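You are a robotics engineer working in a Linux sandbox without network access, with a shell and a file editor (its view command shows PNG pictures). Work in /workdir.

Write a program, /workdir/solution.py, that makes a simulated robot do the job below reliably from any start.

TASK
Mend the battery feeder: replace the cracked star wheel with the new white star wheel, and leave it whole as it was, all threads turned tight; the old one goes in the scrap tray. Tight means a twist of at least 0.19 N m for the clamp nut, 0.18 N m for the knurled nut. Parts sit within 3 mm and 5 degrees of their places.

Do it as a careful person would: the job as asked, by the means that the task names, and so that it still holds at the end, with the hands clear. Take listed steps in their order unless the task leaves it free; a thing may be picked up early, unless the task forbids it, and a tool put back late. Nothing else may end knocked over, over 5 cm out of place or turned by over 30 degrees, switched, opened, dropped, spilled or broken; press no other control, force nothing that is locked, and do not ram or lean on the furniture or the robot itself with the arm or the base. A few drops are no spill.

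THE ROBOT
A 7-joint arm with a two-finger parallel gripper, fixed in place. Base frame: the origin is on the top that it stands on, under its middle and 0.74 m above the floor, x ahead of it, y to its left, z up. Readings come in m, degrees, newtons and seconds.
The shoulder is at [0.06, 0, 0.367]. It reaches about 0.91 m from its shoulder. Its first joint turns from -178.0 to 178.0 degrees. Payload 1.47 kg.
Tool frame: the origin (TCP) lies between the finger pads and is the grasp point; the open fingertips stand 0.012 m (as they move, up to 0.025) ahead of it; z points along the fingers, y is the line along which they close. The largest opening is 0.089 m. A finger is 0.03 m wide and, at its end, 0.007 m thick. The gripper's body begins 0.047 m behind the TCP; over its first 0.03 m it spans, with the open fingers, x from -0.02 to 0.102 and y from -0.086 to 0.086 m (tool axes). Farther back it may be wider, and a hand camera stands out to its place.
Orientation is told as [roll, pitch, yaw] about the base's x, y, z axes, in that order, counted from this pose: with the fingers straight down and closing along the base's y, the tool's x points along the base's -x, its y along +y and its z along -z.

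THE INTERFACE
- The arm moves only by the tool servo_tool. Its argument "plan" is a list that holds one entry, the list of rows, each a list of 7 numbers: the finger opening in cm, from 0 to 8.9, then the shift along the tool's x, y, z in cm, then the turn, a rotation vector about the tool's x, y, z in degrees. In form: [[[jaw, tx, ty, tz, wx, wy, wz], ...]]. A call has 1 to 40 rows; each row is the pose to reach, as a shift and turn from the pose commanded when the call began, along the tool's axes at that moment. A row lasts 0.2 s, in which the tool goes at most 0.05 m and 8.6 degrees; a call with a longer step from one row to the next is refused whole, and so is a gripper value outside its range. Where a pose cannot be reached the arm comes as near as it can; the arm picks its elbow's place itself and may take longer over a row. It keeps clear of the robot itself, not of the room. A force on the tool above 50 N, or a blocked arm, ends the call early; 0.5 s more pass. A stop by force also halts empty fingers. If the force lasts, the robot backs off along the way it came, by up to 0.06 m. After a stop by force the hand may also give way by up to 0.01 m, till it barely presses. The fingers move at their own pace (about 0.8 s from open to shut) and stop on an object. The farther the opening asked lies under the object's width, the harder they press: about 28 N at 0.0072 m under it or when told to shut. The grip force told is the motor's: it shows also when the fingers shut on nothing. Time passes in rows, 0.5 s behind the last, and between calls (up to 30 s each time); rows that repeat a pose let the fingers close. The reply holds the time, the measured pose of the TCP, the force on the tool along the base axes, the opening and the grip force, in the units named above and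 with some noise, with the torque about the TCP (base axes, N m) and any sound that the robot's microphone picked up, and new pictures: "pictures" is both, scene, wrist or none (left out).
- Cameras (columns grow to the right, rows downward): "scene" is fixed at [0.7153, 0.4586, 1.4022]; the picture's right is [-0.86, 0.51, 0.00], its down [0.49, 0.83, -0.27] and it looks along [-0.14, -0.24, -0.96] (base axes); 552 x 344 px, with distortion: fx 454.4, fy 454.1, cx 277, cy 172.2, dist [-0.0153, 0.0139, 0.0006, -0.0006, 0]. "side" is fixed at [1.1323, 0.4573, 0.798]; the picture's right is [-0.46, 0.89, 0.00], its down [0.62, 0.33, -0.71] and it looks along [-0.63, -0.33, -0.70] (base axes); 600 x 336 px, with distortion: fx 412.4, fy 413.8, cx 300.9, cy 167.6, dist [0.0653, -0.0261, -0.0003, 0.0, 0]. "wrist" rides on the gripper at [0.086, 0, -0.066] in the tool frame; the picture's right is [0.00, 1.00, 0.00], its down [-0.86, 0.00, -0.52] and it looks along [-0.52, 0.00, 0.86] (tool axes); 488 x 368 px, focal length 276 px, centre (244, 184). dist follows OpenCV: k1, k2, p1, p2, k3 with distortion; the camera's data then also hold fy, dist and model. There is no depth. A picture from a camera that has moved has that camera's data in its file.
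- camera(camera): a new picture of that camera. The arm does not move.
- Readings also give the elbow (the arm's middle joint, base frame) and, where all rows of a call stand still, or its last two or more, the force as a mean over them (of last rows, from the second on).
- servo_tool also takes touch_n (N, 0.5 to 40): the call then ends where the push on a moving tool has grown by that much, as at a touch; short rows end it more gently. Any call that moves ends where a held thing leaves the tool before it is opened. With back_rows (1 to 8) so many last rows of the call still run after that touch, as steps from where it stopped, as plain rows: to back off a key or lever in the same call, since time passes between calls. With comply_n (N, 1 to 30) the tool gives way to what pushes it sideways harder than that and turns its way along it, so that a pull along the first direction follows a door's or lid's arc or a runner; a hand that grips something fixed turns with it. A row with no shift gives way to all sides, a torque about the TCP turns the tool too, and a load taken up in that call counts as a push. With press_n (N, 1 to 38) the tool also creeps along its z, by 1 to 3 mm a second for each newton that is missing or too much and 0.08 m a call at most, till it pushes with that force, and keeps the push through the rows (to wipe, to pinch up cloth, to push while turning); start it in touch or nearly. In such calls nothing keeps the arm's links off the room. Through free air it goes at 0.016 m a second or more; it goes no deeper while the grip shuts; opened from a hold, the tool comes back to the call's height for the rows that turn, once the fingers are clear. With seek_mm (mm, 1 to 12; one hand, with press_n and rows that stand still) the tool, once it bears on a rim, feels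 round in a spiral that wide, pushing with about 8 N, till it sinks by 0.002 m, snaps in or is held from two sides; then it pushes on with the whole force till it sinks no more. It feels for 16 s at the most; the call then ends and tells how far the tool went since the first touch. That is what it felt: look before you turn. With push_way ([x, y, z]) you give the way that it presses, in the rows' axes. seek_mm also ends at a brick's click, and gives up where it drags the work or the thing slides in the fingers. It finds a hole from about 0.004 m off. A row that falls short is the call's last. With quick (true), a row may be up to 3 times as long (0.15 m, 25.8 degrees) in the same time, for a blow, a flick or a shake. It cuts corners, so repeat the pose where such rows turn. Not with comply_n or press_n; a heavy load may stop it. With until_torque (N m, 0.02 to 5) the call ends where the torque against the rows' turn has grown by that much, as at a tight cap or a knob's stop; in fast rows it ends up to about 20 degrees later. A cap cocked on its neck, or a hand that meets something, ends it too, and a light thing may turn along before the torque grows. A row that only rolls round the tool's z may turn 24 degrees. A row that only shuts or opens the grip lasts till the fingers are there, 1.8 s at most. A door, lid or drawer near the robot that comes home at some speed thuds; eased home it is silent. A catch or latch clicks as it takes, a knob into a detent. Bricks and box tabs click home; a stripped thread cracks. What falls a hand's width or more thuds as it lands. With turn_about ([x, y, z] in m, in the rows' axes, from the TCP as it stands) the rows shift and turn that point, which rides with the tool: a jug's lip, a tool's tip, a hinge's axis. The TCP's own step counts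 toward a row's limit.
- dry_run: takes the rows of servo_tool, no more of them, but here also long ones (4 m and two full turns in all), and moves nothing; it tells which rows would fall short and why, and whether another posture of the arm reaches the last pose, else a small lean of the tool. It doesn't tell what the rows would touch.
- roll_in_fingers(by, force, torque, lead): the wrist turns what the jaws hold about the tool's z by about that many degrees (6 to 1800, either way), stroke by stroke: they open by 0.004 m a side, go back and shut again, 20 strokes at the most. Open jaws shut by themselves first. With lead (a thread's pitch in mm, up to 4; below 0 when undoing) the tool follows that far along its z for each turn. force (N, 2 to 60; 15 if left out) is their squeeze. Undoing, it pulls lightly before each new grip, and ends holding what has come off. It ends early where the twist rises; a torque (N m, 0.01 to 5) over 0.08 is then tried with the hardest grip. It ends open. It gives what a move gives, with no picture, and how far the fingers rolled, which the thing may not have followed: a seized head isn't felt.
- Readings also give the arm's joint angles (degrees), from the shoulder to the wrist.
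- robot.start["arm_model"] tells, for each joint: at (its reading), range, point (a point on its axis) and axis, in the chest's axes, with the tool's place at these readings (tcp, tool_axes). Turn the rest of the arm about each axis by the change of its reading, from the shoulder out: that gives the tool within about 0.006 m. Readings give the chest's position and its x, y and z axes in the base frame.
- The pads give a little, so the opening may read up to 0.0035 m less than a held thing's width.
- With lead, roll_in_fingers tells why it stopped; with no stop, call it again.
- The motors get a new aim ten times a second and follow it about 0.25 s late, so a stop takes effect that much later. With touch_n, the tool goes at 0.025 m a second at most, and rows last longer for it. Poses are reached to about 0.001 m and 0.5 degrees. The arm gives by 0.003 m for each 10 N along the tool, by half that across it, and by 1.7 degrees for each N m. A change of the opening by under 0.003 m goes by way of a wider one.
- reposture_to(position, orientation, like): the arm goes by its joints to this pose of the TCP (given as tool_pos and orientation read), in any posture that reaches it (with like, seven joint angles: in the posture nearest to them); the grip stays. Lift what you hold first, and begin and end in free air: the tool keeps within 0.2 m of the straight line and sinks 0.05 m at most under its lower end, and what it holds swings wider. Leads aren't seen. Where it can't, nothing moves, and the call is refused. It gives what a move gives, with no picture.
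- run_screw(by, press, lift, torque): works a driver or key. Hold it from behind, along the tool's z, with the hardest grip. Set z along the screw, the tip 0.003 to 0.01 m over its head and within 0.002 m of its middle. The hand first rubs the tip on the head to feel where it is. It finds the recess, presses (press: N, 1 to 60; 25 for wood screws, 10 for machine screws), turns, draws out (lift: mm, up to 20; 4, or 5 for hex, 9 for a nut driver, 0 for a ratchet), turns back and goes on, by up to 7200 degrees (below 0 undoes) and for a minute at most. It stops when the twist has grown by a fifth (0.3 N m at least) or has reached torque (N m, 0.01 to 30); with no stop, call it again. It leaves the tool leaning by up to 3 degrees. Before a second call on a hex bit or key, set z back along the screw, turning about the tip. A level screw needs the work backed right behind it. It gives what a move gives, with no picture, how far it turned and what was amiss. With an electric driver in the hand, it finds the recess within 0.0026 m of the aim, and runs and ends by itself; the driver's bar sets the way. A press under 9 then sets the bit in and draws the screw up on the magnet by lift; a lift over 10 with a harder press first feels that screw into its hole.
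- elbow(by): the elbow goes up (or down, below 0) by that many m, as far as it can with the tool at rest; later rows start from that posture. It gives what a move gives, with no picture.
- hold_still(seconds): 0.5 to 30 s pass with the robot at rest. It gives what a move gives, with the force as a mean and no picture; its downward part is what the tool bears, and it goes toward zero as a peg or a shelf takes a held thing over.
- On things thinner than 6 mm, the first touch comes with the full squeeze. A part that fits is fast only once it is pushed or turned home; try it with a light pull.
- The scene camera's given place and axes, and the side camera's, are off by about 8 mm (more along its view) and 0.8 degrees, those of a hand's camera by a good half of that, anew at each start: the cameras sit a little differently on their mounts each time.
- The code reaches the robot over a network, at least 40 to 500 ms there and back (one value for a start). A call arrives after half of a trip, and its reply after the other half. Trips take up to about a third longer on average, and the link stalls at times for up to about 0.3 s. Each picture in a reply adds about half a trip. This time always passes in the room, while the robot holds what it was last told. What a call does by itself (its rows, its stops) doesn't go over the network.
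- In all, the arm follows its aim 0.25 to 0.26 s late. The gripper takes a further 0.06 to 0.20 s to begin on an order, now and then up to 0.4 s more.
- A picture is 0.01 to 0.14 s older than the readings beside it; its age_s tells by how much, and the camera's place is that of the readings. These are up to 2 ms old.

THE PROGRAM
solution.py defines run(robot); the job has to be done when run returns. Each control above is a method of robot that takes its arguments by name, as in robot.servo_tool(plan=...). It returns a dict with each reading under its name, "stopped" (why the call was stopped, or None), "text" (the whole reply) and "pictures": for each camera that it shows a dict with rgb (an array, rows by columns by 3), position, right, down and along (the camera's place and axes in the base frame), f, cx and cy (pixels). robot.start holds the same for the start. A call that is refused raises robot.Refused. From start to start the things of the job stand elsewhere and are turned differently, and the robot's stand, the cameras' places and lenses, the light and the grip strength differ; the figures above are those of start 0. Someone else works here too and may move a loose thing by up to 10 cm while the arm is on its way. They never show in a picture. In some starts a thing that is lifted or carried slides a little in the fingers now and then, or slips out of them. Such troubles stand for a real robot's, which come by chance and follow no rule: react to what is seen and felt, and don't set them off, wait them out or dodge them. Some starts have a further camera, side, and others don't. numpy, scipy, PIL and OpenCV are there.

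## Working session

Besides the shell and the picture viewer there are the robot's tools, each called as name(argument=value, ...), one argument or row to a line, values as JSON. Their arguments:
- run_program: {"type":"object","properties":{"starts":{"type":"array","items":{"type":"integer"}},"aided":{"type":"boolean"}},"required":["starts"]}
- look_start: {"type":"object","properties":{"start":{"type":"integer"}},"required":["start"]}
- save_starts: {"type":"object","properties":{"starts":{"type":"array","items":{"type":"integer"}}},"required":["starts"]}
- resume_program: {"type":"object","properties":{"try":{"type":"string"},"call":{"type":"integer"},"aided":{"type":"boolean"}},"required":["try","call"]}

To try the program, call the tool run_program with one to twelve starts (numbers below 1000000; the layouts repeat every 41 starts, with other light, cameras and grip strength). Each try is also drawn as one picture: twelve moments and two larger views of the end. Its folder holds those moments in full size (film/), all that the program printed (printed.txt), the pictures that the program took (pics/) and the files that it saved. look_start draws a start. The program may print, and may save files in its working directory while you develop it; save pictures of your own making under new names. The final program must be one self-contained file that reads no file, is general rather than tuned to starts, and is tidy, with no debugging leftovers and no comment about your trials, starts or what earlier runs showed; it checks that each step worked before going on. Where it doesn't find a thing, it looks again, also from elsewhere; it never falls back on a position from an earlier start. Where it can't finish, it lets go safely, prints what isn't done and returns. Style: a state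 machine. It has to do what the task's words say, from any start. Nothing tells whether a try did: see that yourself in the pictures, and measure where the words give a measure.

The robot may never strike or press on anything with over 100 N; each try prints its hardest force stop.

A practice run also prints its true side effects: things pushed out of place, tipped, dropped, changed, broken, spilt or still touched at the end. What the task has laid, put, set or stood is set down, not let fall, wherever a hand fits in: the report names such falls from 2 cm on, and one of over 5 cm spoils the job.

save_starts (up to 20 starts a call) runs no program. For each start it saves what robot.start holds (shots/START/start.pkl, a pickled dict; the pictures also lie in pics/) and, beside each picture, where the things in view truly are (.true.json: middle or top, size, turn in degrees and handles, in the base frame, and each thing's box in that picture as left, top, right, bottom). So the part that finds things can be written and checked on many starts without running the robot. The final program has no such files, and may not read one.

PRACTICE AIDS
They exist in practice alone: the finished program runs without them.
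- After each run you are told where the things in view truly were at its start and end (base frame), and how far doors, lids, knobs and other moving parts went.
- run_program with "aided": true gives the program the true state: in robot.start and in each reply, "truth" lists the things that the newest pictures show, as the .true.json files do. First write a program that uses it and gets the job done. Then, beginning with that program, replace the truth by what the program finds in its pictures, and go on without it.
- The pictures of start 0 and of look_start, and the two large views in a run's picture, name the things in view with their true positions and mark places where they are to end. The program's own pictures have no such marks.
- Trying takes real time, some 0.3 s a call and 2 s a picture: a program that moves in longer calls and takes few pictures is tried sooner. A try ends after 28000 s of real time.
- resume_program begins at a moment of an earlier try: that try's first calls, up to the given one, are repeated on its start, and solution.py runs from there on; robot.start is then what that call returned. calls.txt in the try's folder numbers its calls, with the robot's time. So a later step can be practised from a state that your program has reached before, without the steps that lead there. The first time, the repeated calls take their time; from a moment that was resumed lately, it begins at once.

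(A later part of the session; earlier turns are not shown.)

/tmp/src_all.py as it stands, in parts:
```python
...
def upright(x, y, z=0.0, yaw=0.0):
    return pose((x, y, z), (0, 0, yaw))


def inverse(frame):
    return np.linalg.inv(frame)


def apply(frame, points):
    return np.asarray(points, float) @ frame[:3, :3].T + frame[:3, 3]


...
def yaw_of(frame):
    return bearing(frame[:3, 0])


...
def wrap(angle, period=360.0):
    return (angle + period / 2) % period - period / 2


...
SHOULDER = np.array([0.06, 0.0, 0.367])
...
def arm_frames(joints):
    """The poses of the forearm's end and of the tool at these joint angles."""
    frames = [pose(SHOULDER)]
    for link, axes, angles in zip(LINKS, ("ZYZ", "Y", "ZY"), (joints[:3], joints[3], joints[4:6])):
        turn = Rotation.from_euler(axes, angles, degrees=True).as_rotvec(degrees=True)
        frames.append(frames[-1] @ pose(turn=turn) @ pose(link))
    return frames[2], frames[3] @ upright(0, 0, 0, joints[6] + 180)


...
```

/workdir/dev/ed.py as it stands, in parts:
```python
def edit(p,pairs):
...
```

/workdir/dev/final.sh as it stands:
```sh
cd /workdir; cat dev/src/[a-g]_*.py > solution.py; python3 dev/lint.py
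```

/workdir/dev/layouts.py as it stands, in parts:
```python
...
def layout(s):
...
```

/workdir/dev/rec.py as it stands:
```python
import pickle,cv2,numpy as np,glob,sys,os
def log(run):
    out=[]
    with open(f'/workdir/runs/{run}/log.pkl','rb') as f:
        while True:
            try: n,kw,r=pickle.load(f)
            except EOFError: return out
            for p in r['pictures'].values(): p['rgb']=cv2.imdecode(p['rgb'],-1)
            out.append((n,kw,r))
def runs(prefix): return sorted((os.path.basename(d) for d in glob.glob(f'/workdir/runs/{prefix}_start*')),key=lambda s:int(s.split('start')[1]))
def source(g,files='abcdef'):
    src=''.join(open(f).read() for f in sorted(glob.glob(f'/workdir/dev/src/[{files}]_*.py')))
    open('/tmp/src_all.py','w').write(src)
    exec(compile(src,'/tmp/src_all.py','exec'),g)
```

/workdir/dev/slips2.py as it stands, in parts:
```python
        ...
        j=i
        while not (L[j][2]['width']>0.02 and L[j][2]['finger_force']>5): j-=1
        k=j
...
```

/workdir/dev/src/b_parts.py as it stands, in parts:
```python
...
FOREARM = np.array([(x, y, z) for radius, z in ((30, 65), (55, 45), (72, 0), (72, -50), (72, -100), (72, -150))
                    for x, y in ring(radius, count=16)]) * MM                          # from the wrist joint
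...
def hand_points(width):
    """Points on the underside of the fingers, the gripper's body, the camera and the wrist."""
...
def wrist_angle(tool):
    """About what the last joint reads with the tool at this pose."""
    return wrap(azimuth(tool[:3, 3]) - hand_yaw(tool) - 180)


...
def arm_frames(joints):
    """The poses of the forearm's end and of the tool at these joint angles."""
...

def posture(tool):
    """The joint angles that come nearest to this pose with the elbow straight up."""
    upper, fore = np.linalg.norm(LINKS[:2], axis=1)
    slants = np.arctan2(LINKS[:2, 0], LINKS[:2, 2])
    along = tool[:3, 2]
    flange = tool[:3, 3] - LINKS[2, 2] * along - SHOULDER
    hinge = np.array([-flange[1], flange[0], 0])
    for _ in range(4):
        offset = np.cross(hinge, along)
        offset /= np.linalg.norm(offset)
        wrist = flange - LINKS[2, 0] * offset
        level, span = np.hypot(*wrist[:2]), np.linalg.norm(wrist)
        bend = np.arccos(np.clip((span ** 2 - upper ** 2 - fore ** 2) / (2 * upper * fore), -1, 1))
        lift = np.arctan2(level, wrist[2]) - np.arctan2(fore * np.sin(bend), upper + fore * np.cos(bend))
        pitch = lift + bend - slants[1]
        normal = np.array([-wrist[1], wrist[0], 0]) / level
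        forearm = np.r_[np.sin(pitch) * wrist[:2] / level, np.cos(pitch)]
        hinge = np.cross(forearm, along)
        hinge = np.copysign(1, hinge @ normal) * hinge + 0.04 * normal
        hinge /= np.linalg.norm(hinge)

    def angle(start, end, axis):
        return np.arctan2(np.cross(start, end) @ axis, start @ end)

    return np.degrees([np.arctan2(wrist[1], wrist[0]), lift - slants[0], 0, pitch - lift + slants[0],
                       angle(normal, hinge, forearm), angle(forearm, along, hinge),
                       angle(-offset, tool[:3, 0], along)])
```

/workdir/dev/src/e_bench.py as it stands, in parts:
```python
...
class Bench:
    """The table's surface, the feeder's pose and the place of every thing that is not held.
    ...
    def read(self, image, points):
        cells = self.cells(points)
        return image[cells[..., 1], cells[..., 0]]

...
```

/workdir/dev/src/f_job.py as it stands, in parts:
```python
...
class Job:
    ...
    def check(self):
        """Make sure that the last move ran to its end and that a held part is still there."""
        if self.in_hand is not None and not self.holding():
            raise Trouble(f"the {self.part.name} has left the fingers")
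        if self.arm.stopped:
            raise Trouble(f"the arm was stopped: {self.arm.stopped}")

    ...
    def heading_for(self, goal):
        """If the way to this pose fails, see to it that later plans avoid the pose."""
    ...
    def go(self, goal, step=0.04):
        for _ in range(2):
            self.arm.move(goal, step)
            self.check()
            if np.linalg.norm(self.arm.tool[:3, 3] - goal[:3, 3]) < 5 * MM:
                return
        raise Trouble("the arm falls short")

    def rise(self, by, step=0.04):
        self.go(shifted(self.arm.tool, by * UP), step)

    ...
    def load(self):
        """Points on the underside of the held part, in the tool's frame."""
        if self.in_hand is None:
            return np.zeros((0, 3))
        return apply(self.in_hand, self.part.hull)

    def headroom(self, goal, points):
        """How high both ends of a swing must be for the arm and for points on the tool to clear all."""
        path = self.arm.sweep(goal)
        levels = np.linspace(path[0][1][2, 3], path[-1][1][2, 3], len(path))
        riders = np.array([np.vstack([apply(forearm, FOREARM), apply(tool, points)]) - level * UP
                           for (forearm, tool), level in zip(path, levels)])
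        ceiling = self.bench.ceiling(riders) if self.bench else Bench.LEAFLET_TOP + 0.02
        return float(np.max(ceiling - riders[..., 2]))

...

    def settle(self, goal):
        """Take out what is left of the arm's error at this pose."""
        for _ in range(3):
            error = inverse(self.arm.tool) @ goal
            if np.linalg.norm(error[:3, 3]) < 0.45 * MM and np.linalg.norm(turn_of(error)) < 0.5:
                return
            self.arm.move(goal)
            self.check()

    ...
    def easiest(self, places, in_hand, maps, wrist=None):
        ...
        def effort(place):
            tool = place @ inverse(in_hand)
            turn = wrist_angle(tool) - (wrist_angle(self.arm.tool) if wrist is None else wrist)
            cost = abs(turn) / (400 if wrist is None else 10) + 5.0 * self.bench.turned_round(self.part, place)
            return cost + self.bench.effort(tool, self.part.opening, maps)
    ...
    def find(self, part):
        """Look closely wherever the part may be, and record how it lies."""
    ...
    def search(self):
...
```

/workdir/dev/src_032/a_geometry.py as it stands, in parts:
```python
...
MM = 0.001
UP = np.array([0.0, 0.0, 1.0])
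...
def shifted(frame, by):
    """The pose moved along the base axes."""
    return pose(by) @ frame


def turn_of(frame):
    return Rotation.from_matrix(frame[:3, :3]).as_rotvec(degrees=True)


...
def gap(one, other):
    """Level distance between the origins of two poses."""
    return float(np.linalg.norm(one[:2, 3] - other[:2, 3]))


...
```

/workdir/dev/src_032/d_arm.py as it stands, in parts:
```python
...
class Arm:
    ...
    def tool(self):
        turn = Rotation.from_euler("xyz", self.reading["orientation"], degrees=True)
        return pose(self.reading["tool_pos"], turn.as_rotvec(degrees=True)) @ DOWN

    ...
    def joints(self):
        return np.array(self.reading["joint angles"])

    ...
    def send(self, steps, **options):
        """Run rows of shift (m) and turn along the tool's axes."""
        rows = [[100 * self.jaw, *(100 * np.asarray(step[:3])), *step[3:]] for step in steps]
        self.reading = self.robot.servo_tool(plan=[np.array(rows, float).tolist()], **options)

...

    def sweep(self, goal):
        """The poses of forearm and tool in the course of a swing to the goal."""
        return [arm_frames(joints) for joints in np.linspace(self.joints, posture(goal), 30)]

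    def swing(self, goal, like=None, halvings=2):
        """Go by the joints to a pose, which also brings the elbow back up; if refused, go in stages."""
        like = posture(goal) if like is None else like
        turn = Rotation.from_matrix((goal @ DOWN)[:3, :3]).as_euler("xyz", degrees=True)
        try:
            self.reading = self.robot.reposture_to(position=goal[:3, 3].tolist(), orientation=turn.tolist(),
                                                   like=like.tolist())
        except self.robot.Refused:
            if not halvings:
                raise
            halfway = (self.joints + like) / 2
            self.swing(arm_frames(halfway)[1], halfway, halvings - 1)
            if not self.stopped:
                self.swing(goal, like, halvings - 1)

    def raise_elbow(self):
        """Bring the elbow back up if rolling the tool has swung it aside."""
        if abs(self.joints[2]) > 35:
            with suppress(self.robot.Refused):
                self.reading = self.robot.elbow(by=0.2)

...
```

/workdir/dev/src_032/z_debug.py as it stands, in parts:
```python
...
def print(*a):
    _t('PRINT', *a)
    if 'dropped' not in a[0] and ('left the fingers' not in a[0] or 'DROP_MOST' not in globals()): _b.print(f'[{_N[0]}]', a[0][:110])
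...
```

View /workdir/v/a.png

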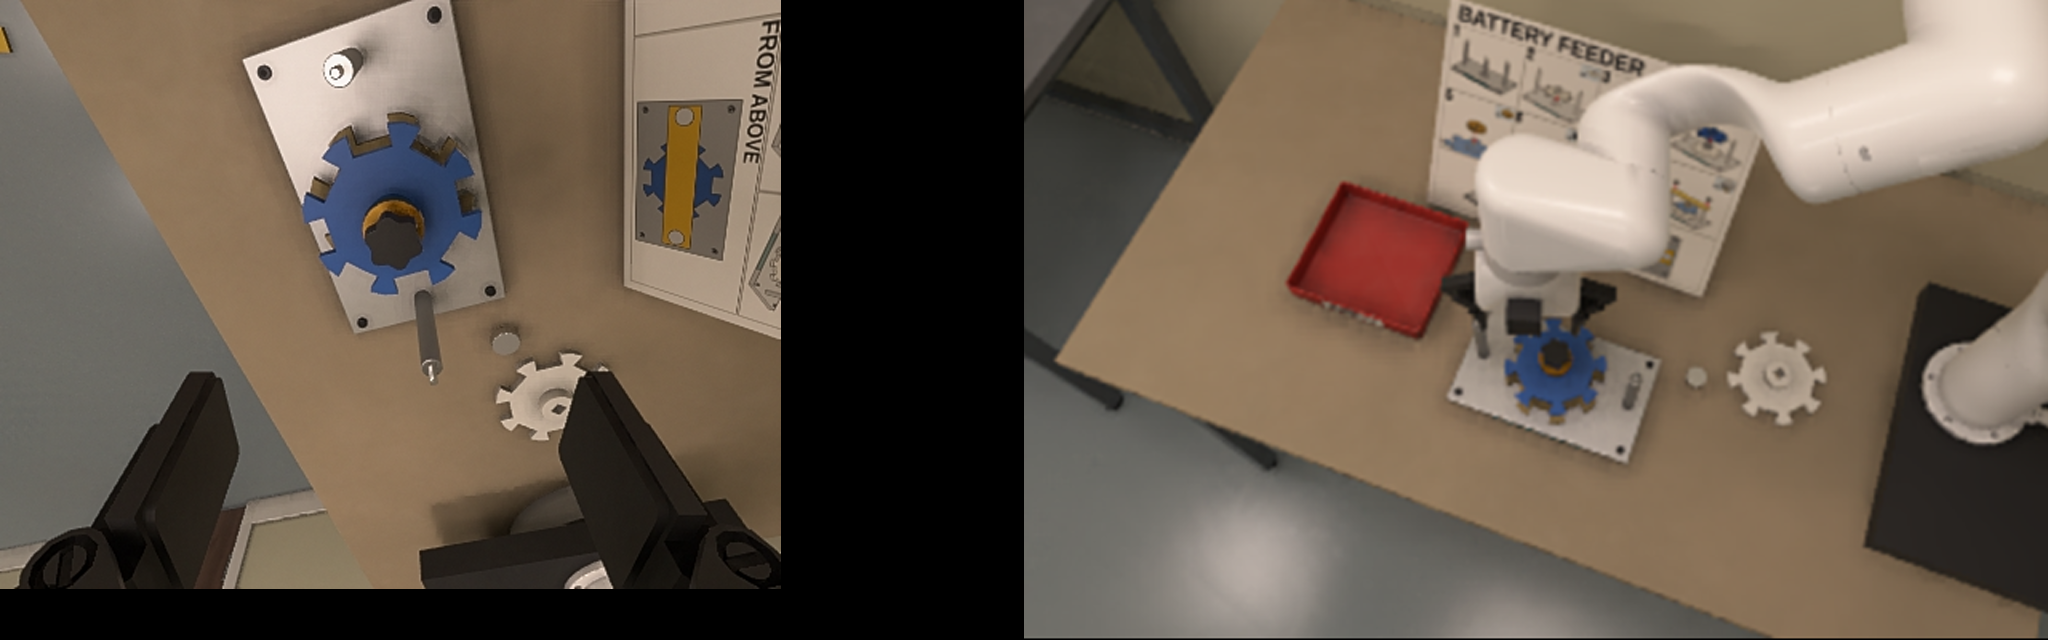

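```bash
cd /workdir; cat > dev/drops.py <<'E'
import sys,re,glob,numpy as np
rows=[]
for f in sorted(glob.glob('/workdir/runs/0*/trace.txt')):
    run=f.split('/')[-2]
    if int(run[:3])<int(sys.argv[1]): continue
    t=open(f).read()
    for m in re.finditer(r'DROPPED (.*) at (\[[^\]]*\])',t):
        rest=t[m.end():]; nxt=rest.find('DROPPED'); 
        found=re.search(r'locate '+m.group(1)+r' near \[[^\]]*\] \[[^\]]*\] y\S+ l\S+ feeder frame (\[[^\]]*\]) y\S+ l(\S+)',rest)
        lost=re.search(m.group(1)+' is not to be seen',rest)
        if found and not(lost and lost.start()<found.start()): out=f'{np.round(eval(found.group(1))).astype(int).tolist()} l{float(found.group(2)):.0f} d={np.linalg.norm(np.array(eval(found.group(1)))[:2]-eval(m.group(2))[:2]):.0f}'
        else: out='LOST' if lost else '?'
        rows.append((m.group(1),run,np.round(eval(m.group(2))).astype(int).tolist(),out))
for r in sorted(rows):
    if r[2][2]>75: print(*r)
print(len(rows))
E
python3 dev/drops.py 0
```

```text
blue star wheel 020_start22 [-18, 55, 169] ?
blue star wheel 020_start25 [-65, -30, 190] ?
blue star wheel 020_start27 [-37, 64, 185] ?
blue star wheel 020_start29 [-33, 166, 150] ?
blue star wheel 021_start30 [-7, 95, 151] ?
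blue star wheel 021_start31 [16, 135, 157] ?
blue star wheel 021_start33 [-4, 132, 150] ?
blue star wheel 021_start37 [209, -142, 194] ?
blue star wheel 021_start39 [5, 64, 150] ?
blue star wheel 021_start43 [161, -47, 191] ?
blue star wheel 023_start3 [178, -67, 192] [145, -54, 13] l11 d=36
blue star wheel 023_start4 [-28, 152, 149] [-31, 177, 0] l0 d=26
blue star wheel 023_start5 [-234, -136, 188] [-210, -116, 0] l0 d=31
blue star wheel 023_start7 [16, 165, 151] [12, 152, 6] l5 d=14
blue star wheel 023_start8 [178, -124, 188] [166, -121, 7] l6 d=13
blue star wheel 028_start11 [0, 0, 128] LOST
blue star wheel 028_start12 [-1, 1, 206] LOST
blue star wheel 028_start13 [-1, 99, 151] [0, 92, 19] l17 d=7
blue star wheel 028_start14 [81, 37, 208] [56, 117, 24] l1 d=84
blue star wheel 028_start15 [216, -112, 196] [217, -115, 0] l0 d=3
blue star wheel 028_start2 [167, -36, 193] [183, -40, 8] l7 d=17
blue star wheel 028_start9 [-69, 139, 188] [-74, 144, 0] l0 d=7
blue star wheel 030_start10 [-120, -75, 194] [-145, -106, 10] l9 d=40
blue star wheel 030_start11 [-1, 2, 191] LOST
blue star wheel 030_start12 [2, 0, 112] LOST
blue star wheel 030_start15 [219, -113, 158] [219, -113, 0] l0 d=1
blue star wheel 030_start20 [0, 0, 119] LOST
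blue star wheel 030_start27 [71, -55, 190] [61, -88, 17] l15 d=35
blue star wheel 030_start36 [0, -1, 174] LOST
blue star wheel 031_start10 [-120, -75, 193] [-148, -70, 12] l11 d=29
blue star wheel 031_start11 [0, 1, 191] [0, 0, 58] l0 d=1
blue star wheel 031_start12 [2, 0, 114] [0, 0, 58] l0 d=2
blue star wheel 031_start20 [-1, 0, 119] [0, 0, 58] l0 d=1
blue star wheel 031_start27 [69, -54, 190] [89, -94, 12] l11 d=45
blue star wheel 031_start36 [1, 0, 173] [0, 0, 58] l0 d=1
clamp disc 020_start22 [46, 109, 142] ?
clamp disc 020_start25 [1, 74, 141] ?
clamp disc 020_start27 [22, 148, 140] ?
clamp disc 020_start29 [86, 142, 143] ?
clamp disc 021_start23 [131, 34, 193] ?
clamp disc 021_start30 [-101, 108, 142] ?
clamp disc 021_start31 [-35, 47, 141] ?
clamp disc 021_start33 [-26, 30, 140] ?
clamp disc 021_start37 [-52, 51, 140] ?
clamp disc 021_start39 [-45, 65, 143] ?
clamp disc 021_start43 [-3, 140, 138] ?
clamp disc 023_start3 [-2, 143, 140] [8, 115, -1] l1 d=29
clamp disc 023_start4 [48, 84, 143] [5, 83, 10] l28 d=42
clamp disc 023_start5 [8, 159, 142] [8, 114, 0] l1 d=45
clamp disc 023_start7 [-81, 84, 142] [-55, 119, 0] l0 d=43
clamp disc 023_start8 [1, -15, 140] LOST
clamp disc 028_start10 [0, 0, 130] LOST
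clamp disc 028_start11 [-2, -1, 146] LOST
clamp disc 028_start12 [1, 0, 139] [-1, 0, 93] l24 d=2
clamp disc 028_start13 [-56, 61, 141] [-57, 56, 14] l1 d=5
clamp disc 028_start9 [6, 37, 142] [8, 56, 64] l3 d=19
clamp disc 030_start10 [0, 1, 132] [0, 0, 80] l0 d=0
clamp disc 030_start11 [9, 127, 141] [5, 115, 0] l1 d=12
clamp disc 030_start12 [-41, 39, 142] [-28, 27, 66] l2 d=18
clamp disc 030_start20 [-51, 66, 141] [-56, 59, 14] l0 d=8
clamp disc 030_start31 [-37, 64, 141] LOST
clamp disc 030_start36 [0, -1, 123] [0, 0, 80] l1 d=1
clamp disc 031_start10 [0, 1, 132] [0, 1, 80] l0 d=0
clamp disc 031_start11 [4, 128, 141] [0, 116, 0] l1 d=12
clamp disc 031_start12 [-42, 40, 142] [-32, 32, 65] l3 d=14
clamp disc 031_start20 [-53, 64, 142] [-57, 45, 22] l25 d=20
clamp disc 031_start27 [-2, -39, 141] [-3, -53, 64] l2 d=15
clamp disc 031_start36 [0, 0, 123] [0, 0, 80] l0 d=1
clamp nut 020_start22 [75, 69, 150] ?
clamp nut 020_start25 [-74, 124, 150] ?
clamp nut 020_start27 [40, 52, 152] ?
clamp nut 020_start29 [120, -40, 180] ?
clamp nut 021_start23 [-109, 91, 139] ?
clamp nut 021_start30 [14, 20, 150] ?
clamp nut 021_start31 [82, 72, 143] ?
clamp nut 021_start33 [182, -66, 181] ?
clamp nut 021_start37 [68, 84, 149] ?
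clamp nut 021_start39 [44, 44, 154] ?
clamp nut 021_start43 [-66, 108, 143] ?
clamp nut 023_start3 [-29, 50, 148] [-143, 218, 6] l44 d=203
clamp nut 023_start4 [184, -69, 178] LOST
clamp nut 023_start5 [-91, 156, 145] [-144, 184, 22] l179 d=60
clamp nut 023_start6 [139, 144, 147] [203, 54, 6] l44 d=111
clamp nut 023_start7 [159, -62, 180] [210, 10, 0] l1 d=89
clamp nut 023_start8 [16, -28, 146] [98, -38, 31] l90 d=82
clamp nut 028_start12 [30, -58, 145] [26, -47, 66] l2 d=11
clamp nut 028_start13 [68, 24, 146] [128, 163, 28] l141 d=151
clamp nut 028_start15 [-32, 74, 148] [-99, 191, 21] l176 d=135
clamp nut 028_start2 [-78, 130, 159] [-51, 128, 18] l90 d=27
cracked star wheel 020_start22 [-56, 18, 192] ?
cracked star wheel 020_start29 [-57, 23, 193] ?
cracked star wheel 021_start30 [-102, 9, 194] ?
cracked star wheel 021_start31 [-222, 28, 207] ?
cracked star wheel 021_start37 [-105, 7, 190] ?
cracked star wheel 021_start39 [-77, 24, 191] ?
cracked star wheel 021_start43 [-91, 26, 195] ?
cracked star wheel 023_start3 [-187, 18, 196] ?
cracked star wheel 023_start4 [-177, 6, 205] ?
cracked star wheel 023_start5 [-55, 18, 202] [-109, 146, 16] l6 d=139
cracked star wheel 023_start7 [-130, 4, 198] [-176, -70, 10] l9 d=87
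cracked star wheel 023_start8 [-305, 102, 189] ?
cracked star wheel 028_start13 [0, -8, 87] ?
cracked star wheel 030_start10 [3, 1, 132] LOST
cracked star wheel 030_start23 [4, 2, 113] LOST
cracked star wheel 030_start27 [-2, -5, 129] LOST
cracked star wheel 030_start31 [-2, 3, 206] [-72, 162, 15] l0 d=174
cracked star wheel 031_start10 [3, 1, 132] [0, 0, 20] l0 d=3
cracked star wheel 031_start11 [1, 0, 176] [0, 0, 20] l0 d=1
cracked star wheel 031_start12 [5, 5, 135] [0, 0, 20] l0 d=7
cracked star wheel 031_start27 [-2, -5, 130] [0, 0, 20] l0 d=5
guard bar 020_start22 [6, -138, 179] ?
guard bar 020_start25 [-10, -121, 179] ?
guard bar 020_start27 [2, -93, 178] ?
guard bar 020_start29 [17, -90, 179] ?
guard bar 021_start23 [35, -69, 184] ?
guard bar 021_start30 [214, -76, 190] ?
guard bar 021_start31 [0, -89, 180] ?
guard bar 021_start33 [-2, -75, 179] ?
guard bar 021_start37 [-3, -58, 180] ?
guard bar 021_start39 [6, -127, 186] ?
guard bar 021_start43 [-1, -30, 180] ?
guard bar 023_start3 [-3, -69, 181] [-5, -61, 65] l2 d=8
guard bar 023_start4 [3, -32, 179] LOST
guard bar 023_start5 [1, -60, 180] [38, -185, 0] l0 d=130
guard bar 023_start6 [4, -49, 180] LOST
guard bar 023_start7 [3, -166, 180] [0, -141, 0] l0 d=25
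guard bar 028_start10 [13, -83, 179] [19, -145, 1] l1 d=62
guard bar 028_start11 [2, -150, 178] [-2, -139, 0] l0 d=12
guard bar 028_start12 [-59, -120, 182] [-54, -107, 1] l0 d=13
guard bar 028_start13 [1, 0, 174] [0, 0, 115] l0 d=1
guard bar 028_start15 [-6, -11, 180] [-1, -121, 9] l7 d=111
guard bar 028_start2 [2, -143, 96] [2, -107, 1] l0 d=36
guard bar 028_start9 [2, -55, 180] [-1, -169, 0] l1 d=114
guard bar 030_start15 [-8, -65, 180] LOST
guard bar 031_start2 [-3, -58, 180] [-6, -120, 1] l1 d=63
guard bar 031_start20 [-2, 3, 179] LOST
left knurled nut 020_start22 [-139, 125, 183] ?
left knurled nut 020_start25 [-122, 64, 182] ?
left knurled nut 020_start27 [-192, 74, 188] ?
left knurled nut 020_start28 [-198, -76, 182] ?
left knurled nut 020_start29 [-119, 71, 183] ?
left knurled nut 021_start23 [-182, -43, 184] ?
left knurled nut 021_start30 [-228, -92, 182] ?
left knurled nut 021_start31 [-132, 120, 181] ?
left knurled nut 021_start33 [-138, 123, 178] ?
left knurled nut 021_start37 [-174, -47, 180] ?
left knurled nut 021_start39 [-158, -131, 180] ?
left knurled nut 021_start43 [-128, 76, 180] ?
left knurled nut 022_start0 [-137, -71, 182] ?
left knurled nut 022_start1 [-106, 57, 179] [-207, 246, 7] l76 d=214
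left knurled nut 023_start3 [-151, -38, 183] [-163, 31, 12] l85 d=70
left knurled nut 023_start4 [-132, 124, 180] [-129, 110, 0] l2 d=14
left knurled nut 023_start5 [-139, 124, 181] [-132, 103, 1] l1 d=22
left knurled nut 028_start10 [-102, 1, 184] [-102, 0, 132] l2 d=1
left knurled nut 028_start11 [-105, 62, 182] [-85, 94, 19] l180 d=38
left knurled nut 028_start13 [-86, 96, 179] [-134, 219, 7] l55 d=132
left knurled nut 028_start15 [-94, 62, 182] [-97, 44, 26] l88 d=18
left knurled nut 028_start9 [75, 191, 193] [43, 96, 23] l150 d=101
left knurled nut 031_start2 [-142, 119, 128] [-149, 221, 1] l2 d=102
left knurled nut 031_start36 [-87, 84, 182] [-180, -5, 6] l54 d=129
right knurled nut 020_start22 [153, -93, 186] ?
right knurled nut 020_start25 [239, 17, 179] ?
right knurled nut 020_start27 [157, 108, 185] ?
right knurled nut 020_start28 [215, 88, 185] ?
right knurled nut 020_start29 [194, -133, 186] ?
right knurled nut 021_start23 [66, 19, 185] ?
right knurled nut 021_start30 [163, -125, 181] ?
right knurled nut 021_start31 [135, 31, 184] ?
right knurled nut 021_start33 [224, -2, 186] ?
right knurled nut 021_start34 [247, -78, 181] ?
right knurled nut 021_start37 [137, 20, 182] ?
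right knurled nut 021_start39 [125, 17, 182] ?
right knurled nut 021_start43 [194, 86, 180] ?
right knurled nut 022_start0 [177, 73, 182] [164, 63, 0] l2 d=17
right knurled nut 022_start1 [128, -53, 181] [125, -44, 14] l2 d=9
right knurled nut 022_start3 [157, 43, 183] [-109, 229, 12] l76 d=325
right knurled nut 022_start5 [128, 12, 180] [-8, 122, 19] l178 d=175
right knurled nut 023_start3 [157, 43, 184] [265, 22, 23] l153 d=110
right knurled nut 023_start4 [210, 18, 180] [181, 18, 0] l1 d=29
right knurled nut 023_start5 [128, 13, 181] [135, 4, 15] l93 d=12
right knurled nut 028_start10 [102, 0, 185] [102, 0, 131] l2 d=0
right knurled nut 028_start11 [166, -36, 182] [168, -28, 0] l2 d=9
right knurled nut 028_start12 [176, -34, 182] [111, -144, 1] l2 d=128
right knurled nut 028_start13 [122, -45, 180] LOST
right knurled nut 028_start9 [102, -69, 181] [-96, -4, 134] l28 d=208
right knurled nut 030_start23 [60, 31, 184] [73, 19, 125] l1 d=19
right knurled nut 031_start2 [176, 66, 143] [178, 67, 0] l2 d=2
right knurled nut 031_start23 [58, 32, 184] [73, 16, 125] l0 d=21
spacer 020_start22 [62, 24, 178] ?
spacer 020_start25 [47, 73, 144] ?
spacer 020_start27 [58, -26, 158] ?
spacer 020_start29 [108, 81, 143] ?
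spacer 021_start30 [-129, -131, 144] ?
spacer 021_start31 [132, -101, 143] ?
spacer 021_start33 [69, 14, 184] ?
spacer 021_start37 [-22, 150, 142] ?
spacer 021_start39 [-97, -48, 180] ?
spacer 021_start43 [34, 64, 147] ?
spacer 023_start3 [51, 90, 144] [101, 199, -1] l1 d=120
spacer 023_start4 [75, -78, 143] [61, -94, 0] l2 d=21
spacer 023_start5 [90, 126, 142] [72, 120, 0] l1 d=19
spacer 023_start7 [-54, 110, 140] [-57, 147, 6] l20 d=37
spacer 023_start8 [-79, 65, 144] [-68, 54, 13] l1 d=16
spacer 028_start11 [0, -6, 158] [-305, 180, 11] l76 d=357
spacer 028_start13 [-1, 0, 128] LOST
spacer 028_start15 [84, 129, 95] [128, 128, 0] l1 d=44
spacer 028_start2 [83, 131, 134] [82, 129, 0] l1 d=3
spacer 030_start10 [-43, 38, 143] [-32, 23, 27] l0 d=18
spacer 030_start15 [0, 0, 86] [0, 0, 41] l1 d=0
spacer 031_start10 [-43, 37, 143] [-34, 29, 28] l1 d=12
spacer 031_start11 [0, 0, 109] [0, 0, 42] l1 d=0
spacer 031_start12 [0, 0, 121] [1, 0, 41] l1 d=1
spacer 031_start36 [0, 0, 96] [1, 0, 42] l1 d=1
white star wheel 028_start15 [268, 60, 158] [270, 60, 1] l0 d=1
white star wheel 028_start2 [307, 103, 96] [306, 103, 1] l0 d=1
229
```

```bash
cd /workdir; cat dev/layouts.py; python3 - <<'E'
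import sys; sys.path.insert(0,'dev')
import rec; rec.source(globals())
from layouts import layout
for s in range(40):
    T=layout(s); b=T['guard bar']; F=upright(*b['centre'][:2],0,b['yaw'])
    if apply(inverse(F),T['scrap tray']['centre'])[0]>0: F=F@upright(0,0,0,180)
    f=lambda p:np.round(apply(inverse(F),p)[:2]*1000).astype(int).tolist()
    print(s,'sh',f(SHOULDER),'wh',f(T['white']['centre']),'tray',f(T['scrap tray']['centre']),'leaf',f(T['leaflet']['centre']) if 'leaflet' in T else None, round(wrap(T['leaflet']['yaw']-yaw_of(F))) if 'leaflet' in T else '')
E
```

```text
import sys,json,glob; sys.path.insert(0,'/workdir/dev')
import rec; rec.source(globals(),'ab')
def layout(s):
    T={}
    for f in glob.glob(f'/workdir/shots/{s}/**/*.true.json',recursive=True):
        d=json.load(open(f))
        for t in (d if isinstance(d,list) else d['things']):
            n=t['name']
            if n=='star wheel': n='white' if t['centre'][2]<0.02 else 'blue'
            if 'centre' in t: T[n]=t
            else: T.setdefault(n,{**t,'centre':t['top']})
    return T
if __name__=='__main__':
  for s in range(40):
    T=layout(s); b=T['guard bar']; F=upright(*b['centre'][:2],0,b['yaw'])
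    if apply(inverse(F),T['scrap tray']['centre'])[0]>0: F=F@upright(0,0,0,180)
    loc=lambda p:np.round(apply(inverse(F),p)[:2],2).tolist(); r=lambda n:round(float(np.linalg.norm(np.array(T[n]['centre'][:2])-SHOULDER[:2])),3) if n in T else None
    print(s,'robot',loc(SHOULDER),'yaw',round(yaw_of(F)),'r feeder',r('guard bar'),'white',r('white'),loc(T['white']['centre']) if 'white' in T else None,'tray',r('scrap tray'))
0 sh [440, 130] wh [244, -31] tray [-290, 80] leaf None 
1 sh [490, 230] wh [181, 159] tray [-290, 80] leaf [-106, 353] 2
2 sh [490, 280] wh [308, 103] tray [-290, 80] leaf [113, 318] -3
3 sh [457, 187] wh [288, 94] tray [-290, 79] leaf [-36, 330] -4
4 sh [507, 223] wh [221, 163] tray [-291, 80] leaf None 
5 sh [-508, 123] wh [273, 132] tray [-290, 81] leaf None 
6 sh [508, 322] wh [251, 16] tray [-290, 79] leaf [91, 359] -9
7 sh [490, 230] wh [174, 153] tray [-290, 80] leaf [-6, 377] -1
8 sh [508, 322] wh [257, 42] tray [-290, 79] leaf None 
9 sh [508, 322] wh [239, 44] tray [-290, 79] leaf [67, 342] -11
10 sh [440, 130] wh [220, -71] tray [-290, 80] leaf [113, 296] 10
11 sh [340, 230] wh [226, -105] tray [-290, 80] leaf [-104, 312] 1
12 sh [490, 280] wh [243, -82] tray [-290, 80] leaf [144, 253] 15
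13 sh [457, 272] wh [221, 58] tray [-290, 79] leaf [3, 356] -1
14 sh [490, 280] wh [226, -75] tray [-290, 80] leaf None 
15 sh [490, 180] wh [266, 60] tray [-290, 80] leaf None 
16 sh [508, 273] wh [220, -83] tray [-290, 81] leaf [60, 380] -1
17 sh [507, 223] wh [227, -29] tray [-291, 80] leaf [81, 299] -12
18 sh [408, 223] wh [247, -30] tray [-289, 80] leaf None 
19 sh [390, 280] wh [195, 5] tray [-290, 80] leaf None 
20 sh [390, 130] wh [237, 68] tray [-290, 80] leaf None 
21 sh [490, 130] wh [276, 108] tray [-290, 80] leaf [-59, 286] -1
22 sh [490, 280] wh [253, -44] tray [-290, 80] leaf [-15, 359] -1
23 sh [457, 223] wh [227, -56] tray [-291, 80] leaf None 
24 sh [508, 38] wh [250, 38] tray [-290, 81] leaf [127, 239] 0
25 sh [390, 180] wh [204, -104] tray [-290, 80] leaf [-48, 319] -2
26 sh [457, 238] wh [257, 165] tray [-290, 81] leaf [-55, 375] 2
27 sh [508, 173] wh [224, 33] tray [-290, 79] leaf None 
28 sh [457, 223] wh [260, -34] tray [-291, 80] leaf [-10, 359] 1
29 sh [508, 322] wh [264, 64] tray [-290, 79] leaf None 
30 sh [407, 238] wh [246, 47] tray [-291, 80] leaf [-5, 353] -3
31 sh [507, 223] wh [240, -13] tray [-291, 80] leaf None 
32 sh [390, 280] wh [202, 163] tray [-290, 80] leaf None 
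33 sh [507, 223] wh [182, 165] tray [-291, 80] leaf None 
34 sh [507, 223] wh [225, 31] tray [-291, 80] leaf [92, 332] -11
35 sh [407, 273] wh [143, 170] tray [-290, 81] leaf [66, 368] -1
36 sh [-508, 123] wh [296, -10] tray [-290, 81] leaf [128, 334] 4
37 sh [390, 280] wh [303, -3] tray [-290, 80] leaf [-95, 361] 7
38 sh [508, 322] wh [117, 171] tray [-290, 79] leaf [36, 378] 0
39 sh [-507, 122] wh [300, 134] tray [-289, 80] leaf None 
```

```bash
cd /workdir; python3 - <<'E'
import sys,glob; sys.path.insert(0,'dev')
from rec import *
for run in ['037_start993','037_start1005','037_start1015']:
    L=log(run)
    print(run,[[round(j) for j in L[i][2]['joint angles']][2::2] for i in range(10,30,2)])
    out=[]
    for i in range(1,len(L)):
        n,k,r=L[i]; p=L[i-1][2]
        if n=='reposture_to' and p['finger_force']>5 and p['width']>0.02:
            out.append(f"w{p['width']*1000:.0f} d{np.linalg.norm(np.subtract(r['tool_pos'],p['tool_pos']))*1000:.0f} j7 {p['joint angles'][6]:.0f}>{r['joint angles'][6]:.0f} j3 {p['joint angles'][2]:.0f}")
    print('; '.join(out))
E
cat dev/src/a_geometry.py | sed -n 1,110p; cat dev/showmap.py
```

```text
037_start993 [[2, -1, 136], [19, -13, 52], [37, -26, -30], [52, -39, -112], [11, -7, -131], [0, 0, 150], [0, 0, 150], [0, 0, 150], [54, -41, -123], [60, -46, -147]]
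w27 d158 j7 -166>77 j3 37; w26 d262 j7 -161>-71 j3 17; w48 d142 j7 38>50 j3 -0; w36 d170 j7 -169>-81 j3 21; w40 d141 j7 -71>-70 j3 2; w36 d195 j7 -57>-60 j3 0; w38 d191 j7 -57>-54 j3 -0; w36 d292 j7 4>3 j3 29; w36 d244 j7 -14>1 j3 3; w37 d194 j7 51>63 j3 3; w36 d195 j7 60>63 j3 0; w42 d142 j7 66>63 j3 0; w35 d163 j7 54>-146 j3 2; w48 d142 j7 49>38 j3 2; w27 d262 j7 28>-152 j3 1; w27 d159 j7 7>-139 j3 3
037_start1005 [[-2, 0, 135], [3, -1, 136], [14, -6, 49], [26, -11, -37], [42, -19, -121], [8, 0, 150], [8, -1, 151], [8, -1, 151], [8, -1, 151], [5, -1, 144]]
w27 d99 j7 -152>-67 j3 32; w27 d98 j7 -173>-71 j3 10; w48 d141 j7 18>-153 j3 -0; w35 d145 j7 -173>31 j3 24; w42 d131 j7 30>30 j3 0; w35 d235 j7 29>34 j3 0; w37 d162 j7 44>45 j3 0; w36 d299 j7 137>6 j3 -2; w36 d296 j7 4>-24 j3 -1; w37 d160 j7 -30>-30 j3 -1; w36 d297 j7 -56>-75 j3 2; w42 d128 j7 -74>-74 j3 2; w37 d148 j7 -74>-150 j3 1; w48 d140 j7 -154>17 j3 3; w28 d96 j7 8>-152 j3 1; w28 d102 j7 14>-146 j3 -0
037_start1015 [[2, -1, 135], [17, -10, 51], [33, -19, -32], [50, -32, -114], [5, -2, -134], [-1, 0, 150], [-1, 0, 150], [-1, 1, 149], [48, -28, -130], [52, -31, -147]]
w27 d154 j7 -159>-81 j3 50; w26 d126 j7 -166>-71 j3 19; w48 d139 j7 29>43 j3 -1; w36 d199 j7 -171>68 j3 25; w41 d161 j7 69>68 j3 1; w36 d167 j7 69>67 j3 2; w37 d208 j7 69>60 j3 1; w35 d300 j7 142>-10 j3 -1; w36 d242 j7 -1>-6 j3 3; w37 d208 j7 -13>-22 j3 5; w36 d170 j7 -22>-21 j3 2; w41 d157 j7 -20>-21 j3 2; w35 d198 j7 -21>-140 j3 2; w48 d140 j7 42>29 j3 1; w28 d127 j7 29>-143 j3 -2; w27 d157 j7 5>-150 j3 2
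"""Mend the battery feeder: strip it, scrap the cracked star wheel, rebuild it with the white one.

The hand camera is calibrated on the feeder. Every part is measured by fitting its edges to a
picture, both before it is gripped and while it is held. A state machine drives the steps.
Lengths are in m and angles in degrees. A pose is a 4 x 4 matrix.
"""
from collections import Counter
from contextlib import contextmanager, suppress
from copy import copy
from enum import Enum, auto
from functools import cache, partial
from itertools import islice, product
from operator import itemgetter

import cv2
import numpy as np
from scipy.spatial.transform import Rotation

MM = 0.001
UP = np.array([0.0, 0.0, 1.0])


# ---------------------------------------------------------------- poses

def pose(place=(0, 0, 0), turn=(0, 0, 0)):
    """The pose with this origin and this rotation vector."""
    result = np.eye(4)
    result[:3, :3] = Rotation.from_rotvec(turn, degrees=True).as_matrix()
    result[:3, 3] = place
    return result


def upright(x, y, z=0.0, yaw=0.0):
    return pose((x, y, z), (0, 0, yaw))


def inverse(frame):
    return np.linalg.inv(frame)


def apply(frame, points):
    return np.asarray(points, float) @ frame[:3, :3].T + frame[:3, 3]


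def shifted(frame, by):
    """The pose moved along the base axes."""
    return pose(by) @ frame


def turn_of(frame):
    return Rotation.from_matrix(frame[:3, :3]).as_rotvec(degrees=True)


def bearing(vector):
    return float(np.degrees(np.arctan2(vector[1], vector[0])))


def yaw_of(frame):
    return bearing(frame[:3, 0])


def lean_of(frame):
    return float(np.degrees(np.arccos(np.clip(frame[2, 2], -1, 1))))


def wrap(angle, period=360.0):
    return (angle + period / 2) % period - period / 2


def gap(one, other):
    """Level distance between the origins of two poses."""
    return float(np.linalg.norm(one[:2, 3] - other[:2, 3]))


# ---------------------------------------------------------------- shapes

def ring(radius, lobes=0, depth=0.0, count=72):
    """A round outline; with lobes, one that dips by depth between them."""
    angle = np.linspace(0, 2 * np.pi, count, endpoint=False)
    reach = radius - depth * (1 - np.cos(lobes * angle)) / 2
    return np.stack([reach * np.cos(angle), reach * np.sin(angle)], 1)


def box(length, width):
    return np.array([[1, -1], [1, 1], [-1, 1], [-1, -1]]) * [length / 2, width / 2]


def star(tip, corner, floor, half):
    """A wheel with eight straight pockets, the first one on the x axis."""
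    sector = np.array([[corner, -half, 0], [floor, -half, 0], [floor, half, 0], [corner, half, 0],
                       [tip * np.cos(np.pi / 8), tip * np.sin(np.pi / 8), 0]])
    return np.vstack([apply(upright(0, 0, 0, 45 * k), sector)[:, :2] for k in range(8)])


class Solid:
    """An upright prism, or a hole of that shape. Sizes are given in mm.

    Its edges are looked for in pictures if it is traced; if it is plain, only its silhouette is.
    """
    CELL = 0.5 * MM

    def __init__(self, outline, foot, top, at=(0, 0), hole=False, step=2.0, traced=True, plain=False):
        self.outline = (outline + at) * MM
        self.foot, self.top = foot * MM, top * MM
        self.corners = np.array([(*corner, z) for z in (self.foot, self.top) for corner in self.outline])
        self.hole, self.step, self.traced, self.plain = hole, step, traced, plain
        points, normals = [], []
        for start, end in zip(self.outline, np.roll(self.outline, -1, 0)):
            length = np.linalg.norm(end - start)
            count = max(1, round(length / (step * MM)))
import sys,pickle,zlib; sys.path.insert(0,'/workdir/dev')
from evalsurvey import *
TH={t.name:t for t in TAKE_OFF+[WHITE,TRAY]}
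def states(run):
    S=[]
    try:
        with open(f'/workdir/runs/{run}/states.pkl','rb') as f:
            while True: S.append(pickle.load(f))
    except EOFError: return S
def bench_at(run,call):
    s=[s for s in states(run) if s['call']<=call and 'feeder' in s][-1]
    B=Bench.__new__(Bench); B.feeder=s['feeder']; B.table_tint=s['tint']; B.local=level_grid((0,0),B.HALF*B.CELL,B.CELL)
    B.places={TH[n]:p for n,p in s['places'].items()}; B.spots={TH[n]:p for n,p in s['spots'].items()}; B.fitted={TH[n] for n in s['fitted']}
    B.snags=[]; B.table,B.fixtures=pickle.loads(zlib.decompress(s['maps']))
    return B,s
if __name__=='__main__':
    run,call=sys.argv[1],int(sys.argv[2]); L=rec.log(run); B,s=bench_at(run,call); im=picture(B)
    for c in B.cells(apply(tool_of(L[call][2]),hand_points(L[call][2]['width']))): im[len(im)-1-(c[1]-70),c[0]]=(255,0,255)
    V=[v for i,v in views(L) if i<=call][-1]
    mont([im[60:,80:-80].repeat(2,0).repeat(2,1),V.rgb[...,::-1].astype(np.uint8)],'v/m.png',2,1.2)
```

```bash
cd /workdir; cp -r dev/src dev/src_036; cat dev/ed.py; cat > /tmp/e1.py <<'E'
import sys; sys.path.insert(0,'/workdir/dev')
from ed import edit
edit('/workdir/dev/src/d_arm.py',[
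(('    def sweep(self, goal):','    def swing(self'),'''    def follow(self, path):
        """Go along a path of poses at a gentle pace."""
        changes = [inverse(self.tool) @ tool for tool in [self.tool] + path]
        steps = np.diff([np.r_[change[:3, 3], turn_of(change)] for change in changes], axis=0)
        times = np.cumsum(np.maximum(np.linalg.norm(steps[:, :3], axis=1) / 0.02,
                                     np.linalg.norm(steps[:, 3:], axis=1) / 6))
        ticks = np.linspace(0, times[-1], min(39, int(times[-1]) + 1) + 1)[1:]
        rows = np.transpose([np.interp(ticks, np.r_[0, times], np.r_[0, np.cumsum(step)]) for step in steps.T])
        self.send([*rows, rows[-1]])

'''),
])
edit('/workdir/dev/src/b_parts.py',[
('def posture(tool):','''def sweep(start, end):
    """The poses of forearm and tool while the joints turn evenly from some angles to others."""
    return [arm_frames(joints) for joints in np.linspace(start, end, 30)]


def posture(tool):'''),
])
edit('/workdir/dev/src/f_job.py',[
(('    def headroom(self, goal, points):','    def settle(self'),'''    def shortfall(self, path, points):
        """How much higher each pose of a path must be for the arm and for points on the tool to clear all."""
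        riders = np.array([np.vstack([apply(forearm, FOREARM), apply(tool, points)]) for forearm, tool in path])
        ceiling = self.bench.ceiling(riders) if self.bench else Bench.LEAFLET_TOP + 0.02
        return np.max(ceiling - riders[..., 2], 1)

    def swing_over(self, goal, points):
        """Go up as far as need be, and by the joints to a pose above the goal."""
        arm, hover = self.arm, goal
        for _ in range(3):
            path = sweep(arm.joints, posture(hover))
            levels = np.linspace(path[0][1][2, 3], path[-1][1][2, 3], len(path))
            height = np.max(levels + self.shortfall(path, points))
            hover = shifted(goal, max(0.0, height - goal[2, 3]) * UP)
            if arm.tool[2, 3] < height - 4 * MM:
                self.rise(height - arm.tool[2, 3])
        with self.heading_for(goal):
            arm.swing(hover)
            self.check()

    def glide_over(self, goal, points):
        """Go slowly to a pose above the goal, over one hump that is no higher or longer than need be."""
        arm, start = self.arm, posture(self.arm.tool)
        start[6] = arm.joints[6] + wrap(start[6] - arm.joints[6])
        path = sweep(start, posture(goal))
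        tools = [arm.tool] + [tool for _, tool in path[1:-1]] + [goal]
        heights = np.array([tool[2, 3] for tool in tools])
        needed = maximum_filter1d(heights + self.shortfall(path, points), 3)
        needed[[0, -1]] = np.maximum(needed, heights)[[0, -1]]
        levels = np.minimum(np.maximum.accumulate(needed), np.maximum.accumulate(needed[::-1])[::-1])
        if heights[0] < levels[0] - 4 * MM:
            self.rise(levels[0] - heights[0])
        with self.heading_for(goal):
            arm.follow([shifted(tool, lift * UP) for tool, lift in zip(tools, levels - heights)])
            self.check()

    def carry_over(self, goal, points):
        """Take the held part across low and slowly, so that it does not go far if it falls.

        Any large turn of the wrist is made at the lower end of the way.
        """
        arm, wrist = self.arm, posture(goal)[6]
        if goal[2, 3] < arm.tool[2, 3]:
            turn = np.clip(wrist, arm.joints[6] - 30, arm.joints[6] + 30) - wrist
            self.glide_over(goal @ upright(0, 0, 0, turn), points)
        else:
            if abs(wrist - arm.joints[6]) > 30:
                self.swing_over(arm.tool @ upright(0, 0, 0, wrap(wrist - posture(arm.tool)[6])), points)
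            self.glide_over(goal, points)
        if gap(arm.tool, goal) > 5 * MM or np.abs(arm.joints - posture(goal))[[2, 6]].max() > 12:
            self.swing_over(goal, points)

    def travel(self, goal, opening=None):
        """Go up, across and down to a pose, clear of all that stands on the table."""
        arm = self.arm
        arm.raise_elbow()
        points = np.vstack([hand_points(max(arm.width, opening or 0)), self.load()])
        if self.in_hand is None:
            self.swing_over(goal, points)
        else:
            self.carry_over(goal, points)
        if opening is not None:
            arm.jaw = opening
        if np.linalg.norm(arm.tool[:3, 3] - goal[:3, 3]) > 3 * MM:
            self.go(goal, 0.025)

'''),
('(wrist_angle(self.arm.tool) if wrist is None else wrist)','(self.arm.joints[6] if wrist is None else wrist)'),
])
edit('/workdir/dev/src/a_geometry.py',[('from scipy.spatial','from scipy.ndimage import maximum_filter1d\nfrom scipy.spatial')])
E
python3 /tmp/e1.py; sh dev/final.sh; grep -n "def picture" -A22 dev/evalsurvey.py; cat dev/locdata.py | head -20
```

```text
def edit(p,pairs):
    p='/workdir/dev/src/'+p
    s=open(p).read()
    for a,b in pairs:
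        if isinstance(a,tuple):
            assert s.count(a[0])==1,(s.count(a[0]),a[0])
            i=s.index(a[0]); j=s.index(a[1],i) if a[1] else len(s); s=s[:i]+b+s[j:]
        else:
            assert s.count(a)==1,(s.count(a),a)
            s=s.replace(a,b)
    open(p,'w').write(s)
1980 lines
word 1693 self.swing_open(self.STROKE, z + np.clip(7 * MM - rise, 0, 0.9 * lead * stroke))
word 1696 def swing_open(self, wrist, z):
word 1894 self.swing_open(-self.STROKE, max(z, lowest))
word 1908 self.swing_open(-30, (part.seat @ part.grip(0))[2, 3] + 0.5 * MM)
16:def picture(B):
17-    H=B.heights(); im=np.dstack([B.table*90]*3).astype(np.uint8); im[H>0]=cv2.applyColorMap(np.clip(H*800,0,255).astype(np.uint8),2)[H>0]
18-    im[B.relief([(p.shape,s) for p,s in B.spots.items()])>0]=(255,255,255)
19-    r=np.linalg.norm(B.to_base(B.local)-SHOULDER[:2],axis=2); im[abs(r-.68)<.002]=(0,255,0); im[abs(r-.27)<.002]=(0,255,0)
20-    return im[70:-20][::-1].copy()
21-if __name__=='__main__':
22-  ims=[]
23-  for run in sys.argv[1:]:
24-    L=rec.log(run); M,F,V=survey(L); B=Bench(F,V[:4])
25-    for th in (TRAY,WHITE):
26-        for v in V[:4]:
27-            p=B.spot(v,th,F[:2,3],.45)
28-            if p is not None: B.note(th,p); break
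29-    B.map_fixtures()
30-    try:
31-        for part in (BLUE,BAR,DISC,KNOB,SPACER,RIGHT_NUT,LEFT_NUT): B.choose_spot(part)
32-    except Trouble as e: print(run,e)
33-    ims.append(picture(B))
34-  mont(ims,'v/m.png',3,1.2)
# every locate call of some runs, with the truth
import sys,re,os; sys.path.insert(0,'/workdir/dev')
from straydata import *
def calls(runs,most=40):
    out=[]
    for run in runs:
        L=rec.log(run); prev=0; n=0
        for l in open(f'/workdir/runs/{run}/trace.txt'):
            m=re.match(r'\[(\d+) \d+s\]   locate (.*) near (\[.*?\]) (.*)',l)
            if not m: continue
            N=int(m[1]); part=TH[m[2]]; c=np.array(eval(m[3]))/1000
            idx=[i for i in range(max(prev+1,N-14),N+1) if 'wrist' in L[i][2]['pictures'] and L[i][0]=='servo_tool'][-3:]; prev=N
            B,st=bench_at(run,N-1)
            def view(i):
                r=L[i][2]; v=View(r['pictures']['wrist'],tool_of(r),r['width']); v.set_mount(st['mount']); return v
            name={'spacer':'spacer ring'}.get(part.name, part.name if part in (CRACKED,DISC,KNOB,BAR) else ' '.join(part.name.split()[1:]))
            T=[t for i in idx for t in L[i][2].get('truth',[]) if t['name']==name and 'centre' in t and np.linalg.norm(np.array(t['centre'])-c)<0.045]
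            same=[p for q,p in B.places.items() if q.shape is part.shape and q is not part]
            T=[t for t in T if all(np.linalg.norm(apply(p,(0,0,0.01))-t['centre'])>0.012 for p in same)]
            out.append(dict(run=run,N=N,part=part,c=c,bench=B,views=[view(i) for i in idx],truth=T[0] if T else None,was=m[4][:40]))Traceback (most recent call last):
  File "/tmp/e1.py", line 3, in <module>
    edit('/workdir/dev/src/d_arm.py',[
    ~~~~^^^^^^^^^^^^^^^^^^^^^^^^^^^^^^
    (('    def sweep(self, goal):','    def swing(self'),'''    def follow(self, path):
    ^^^^^^^^^^^^^^^^^^^^^^^^^^^^^^^^^^^^^^^^^^^^^^^^^^^^^^^^^^^^^^^^^^^^^^^^^^^^^^^^^^^
    ...<9 lines>...
    '''),
    ^^^^^
    ])
    ^^
  File "/workdir/dev/ed.py", line 3, in edit
    s=open(p).read()
      ~~~~^^^
FileNotFoundError: [Errno 2] No such file or directory: '/workdir/dev/src//workdir/dev/src/d_arm.py'
```

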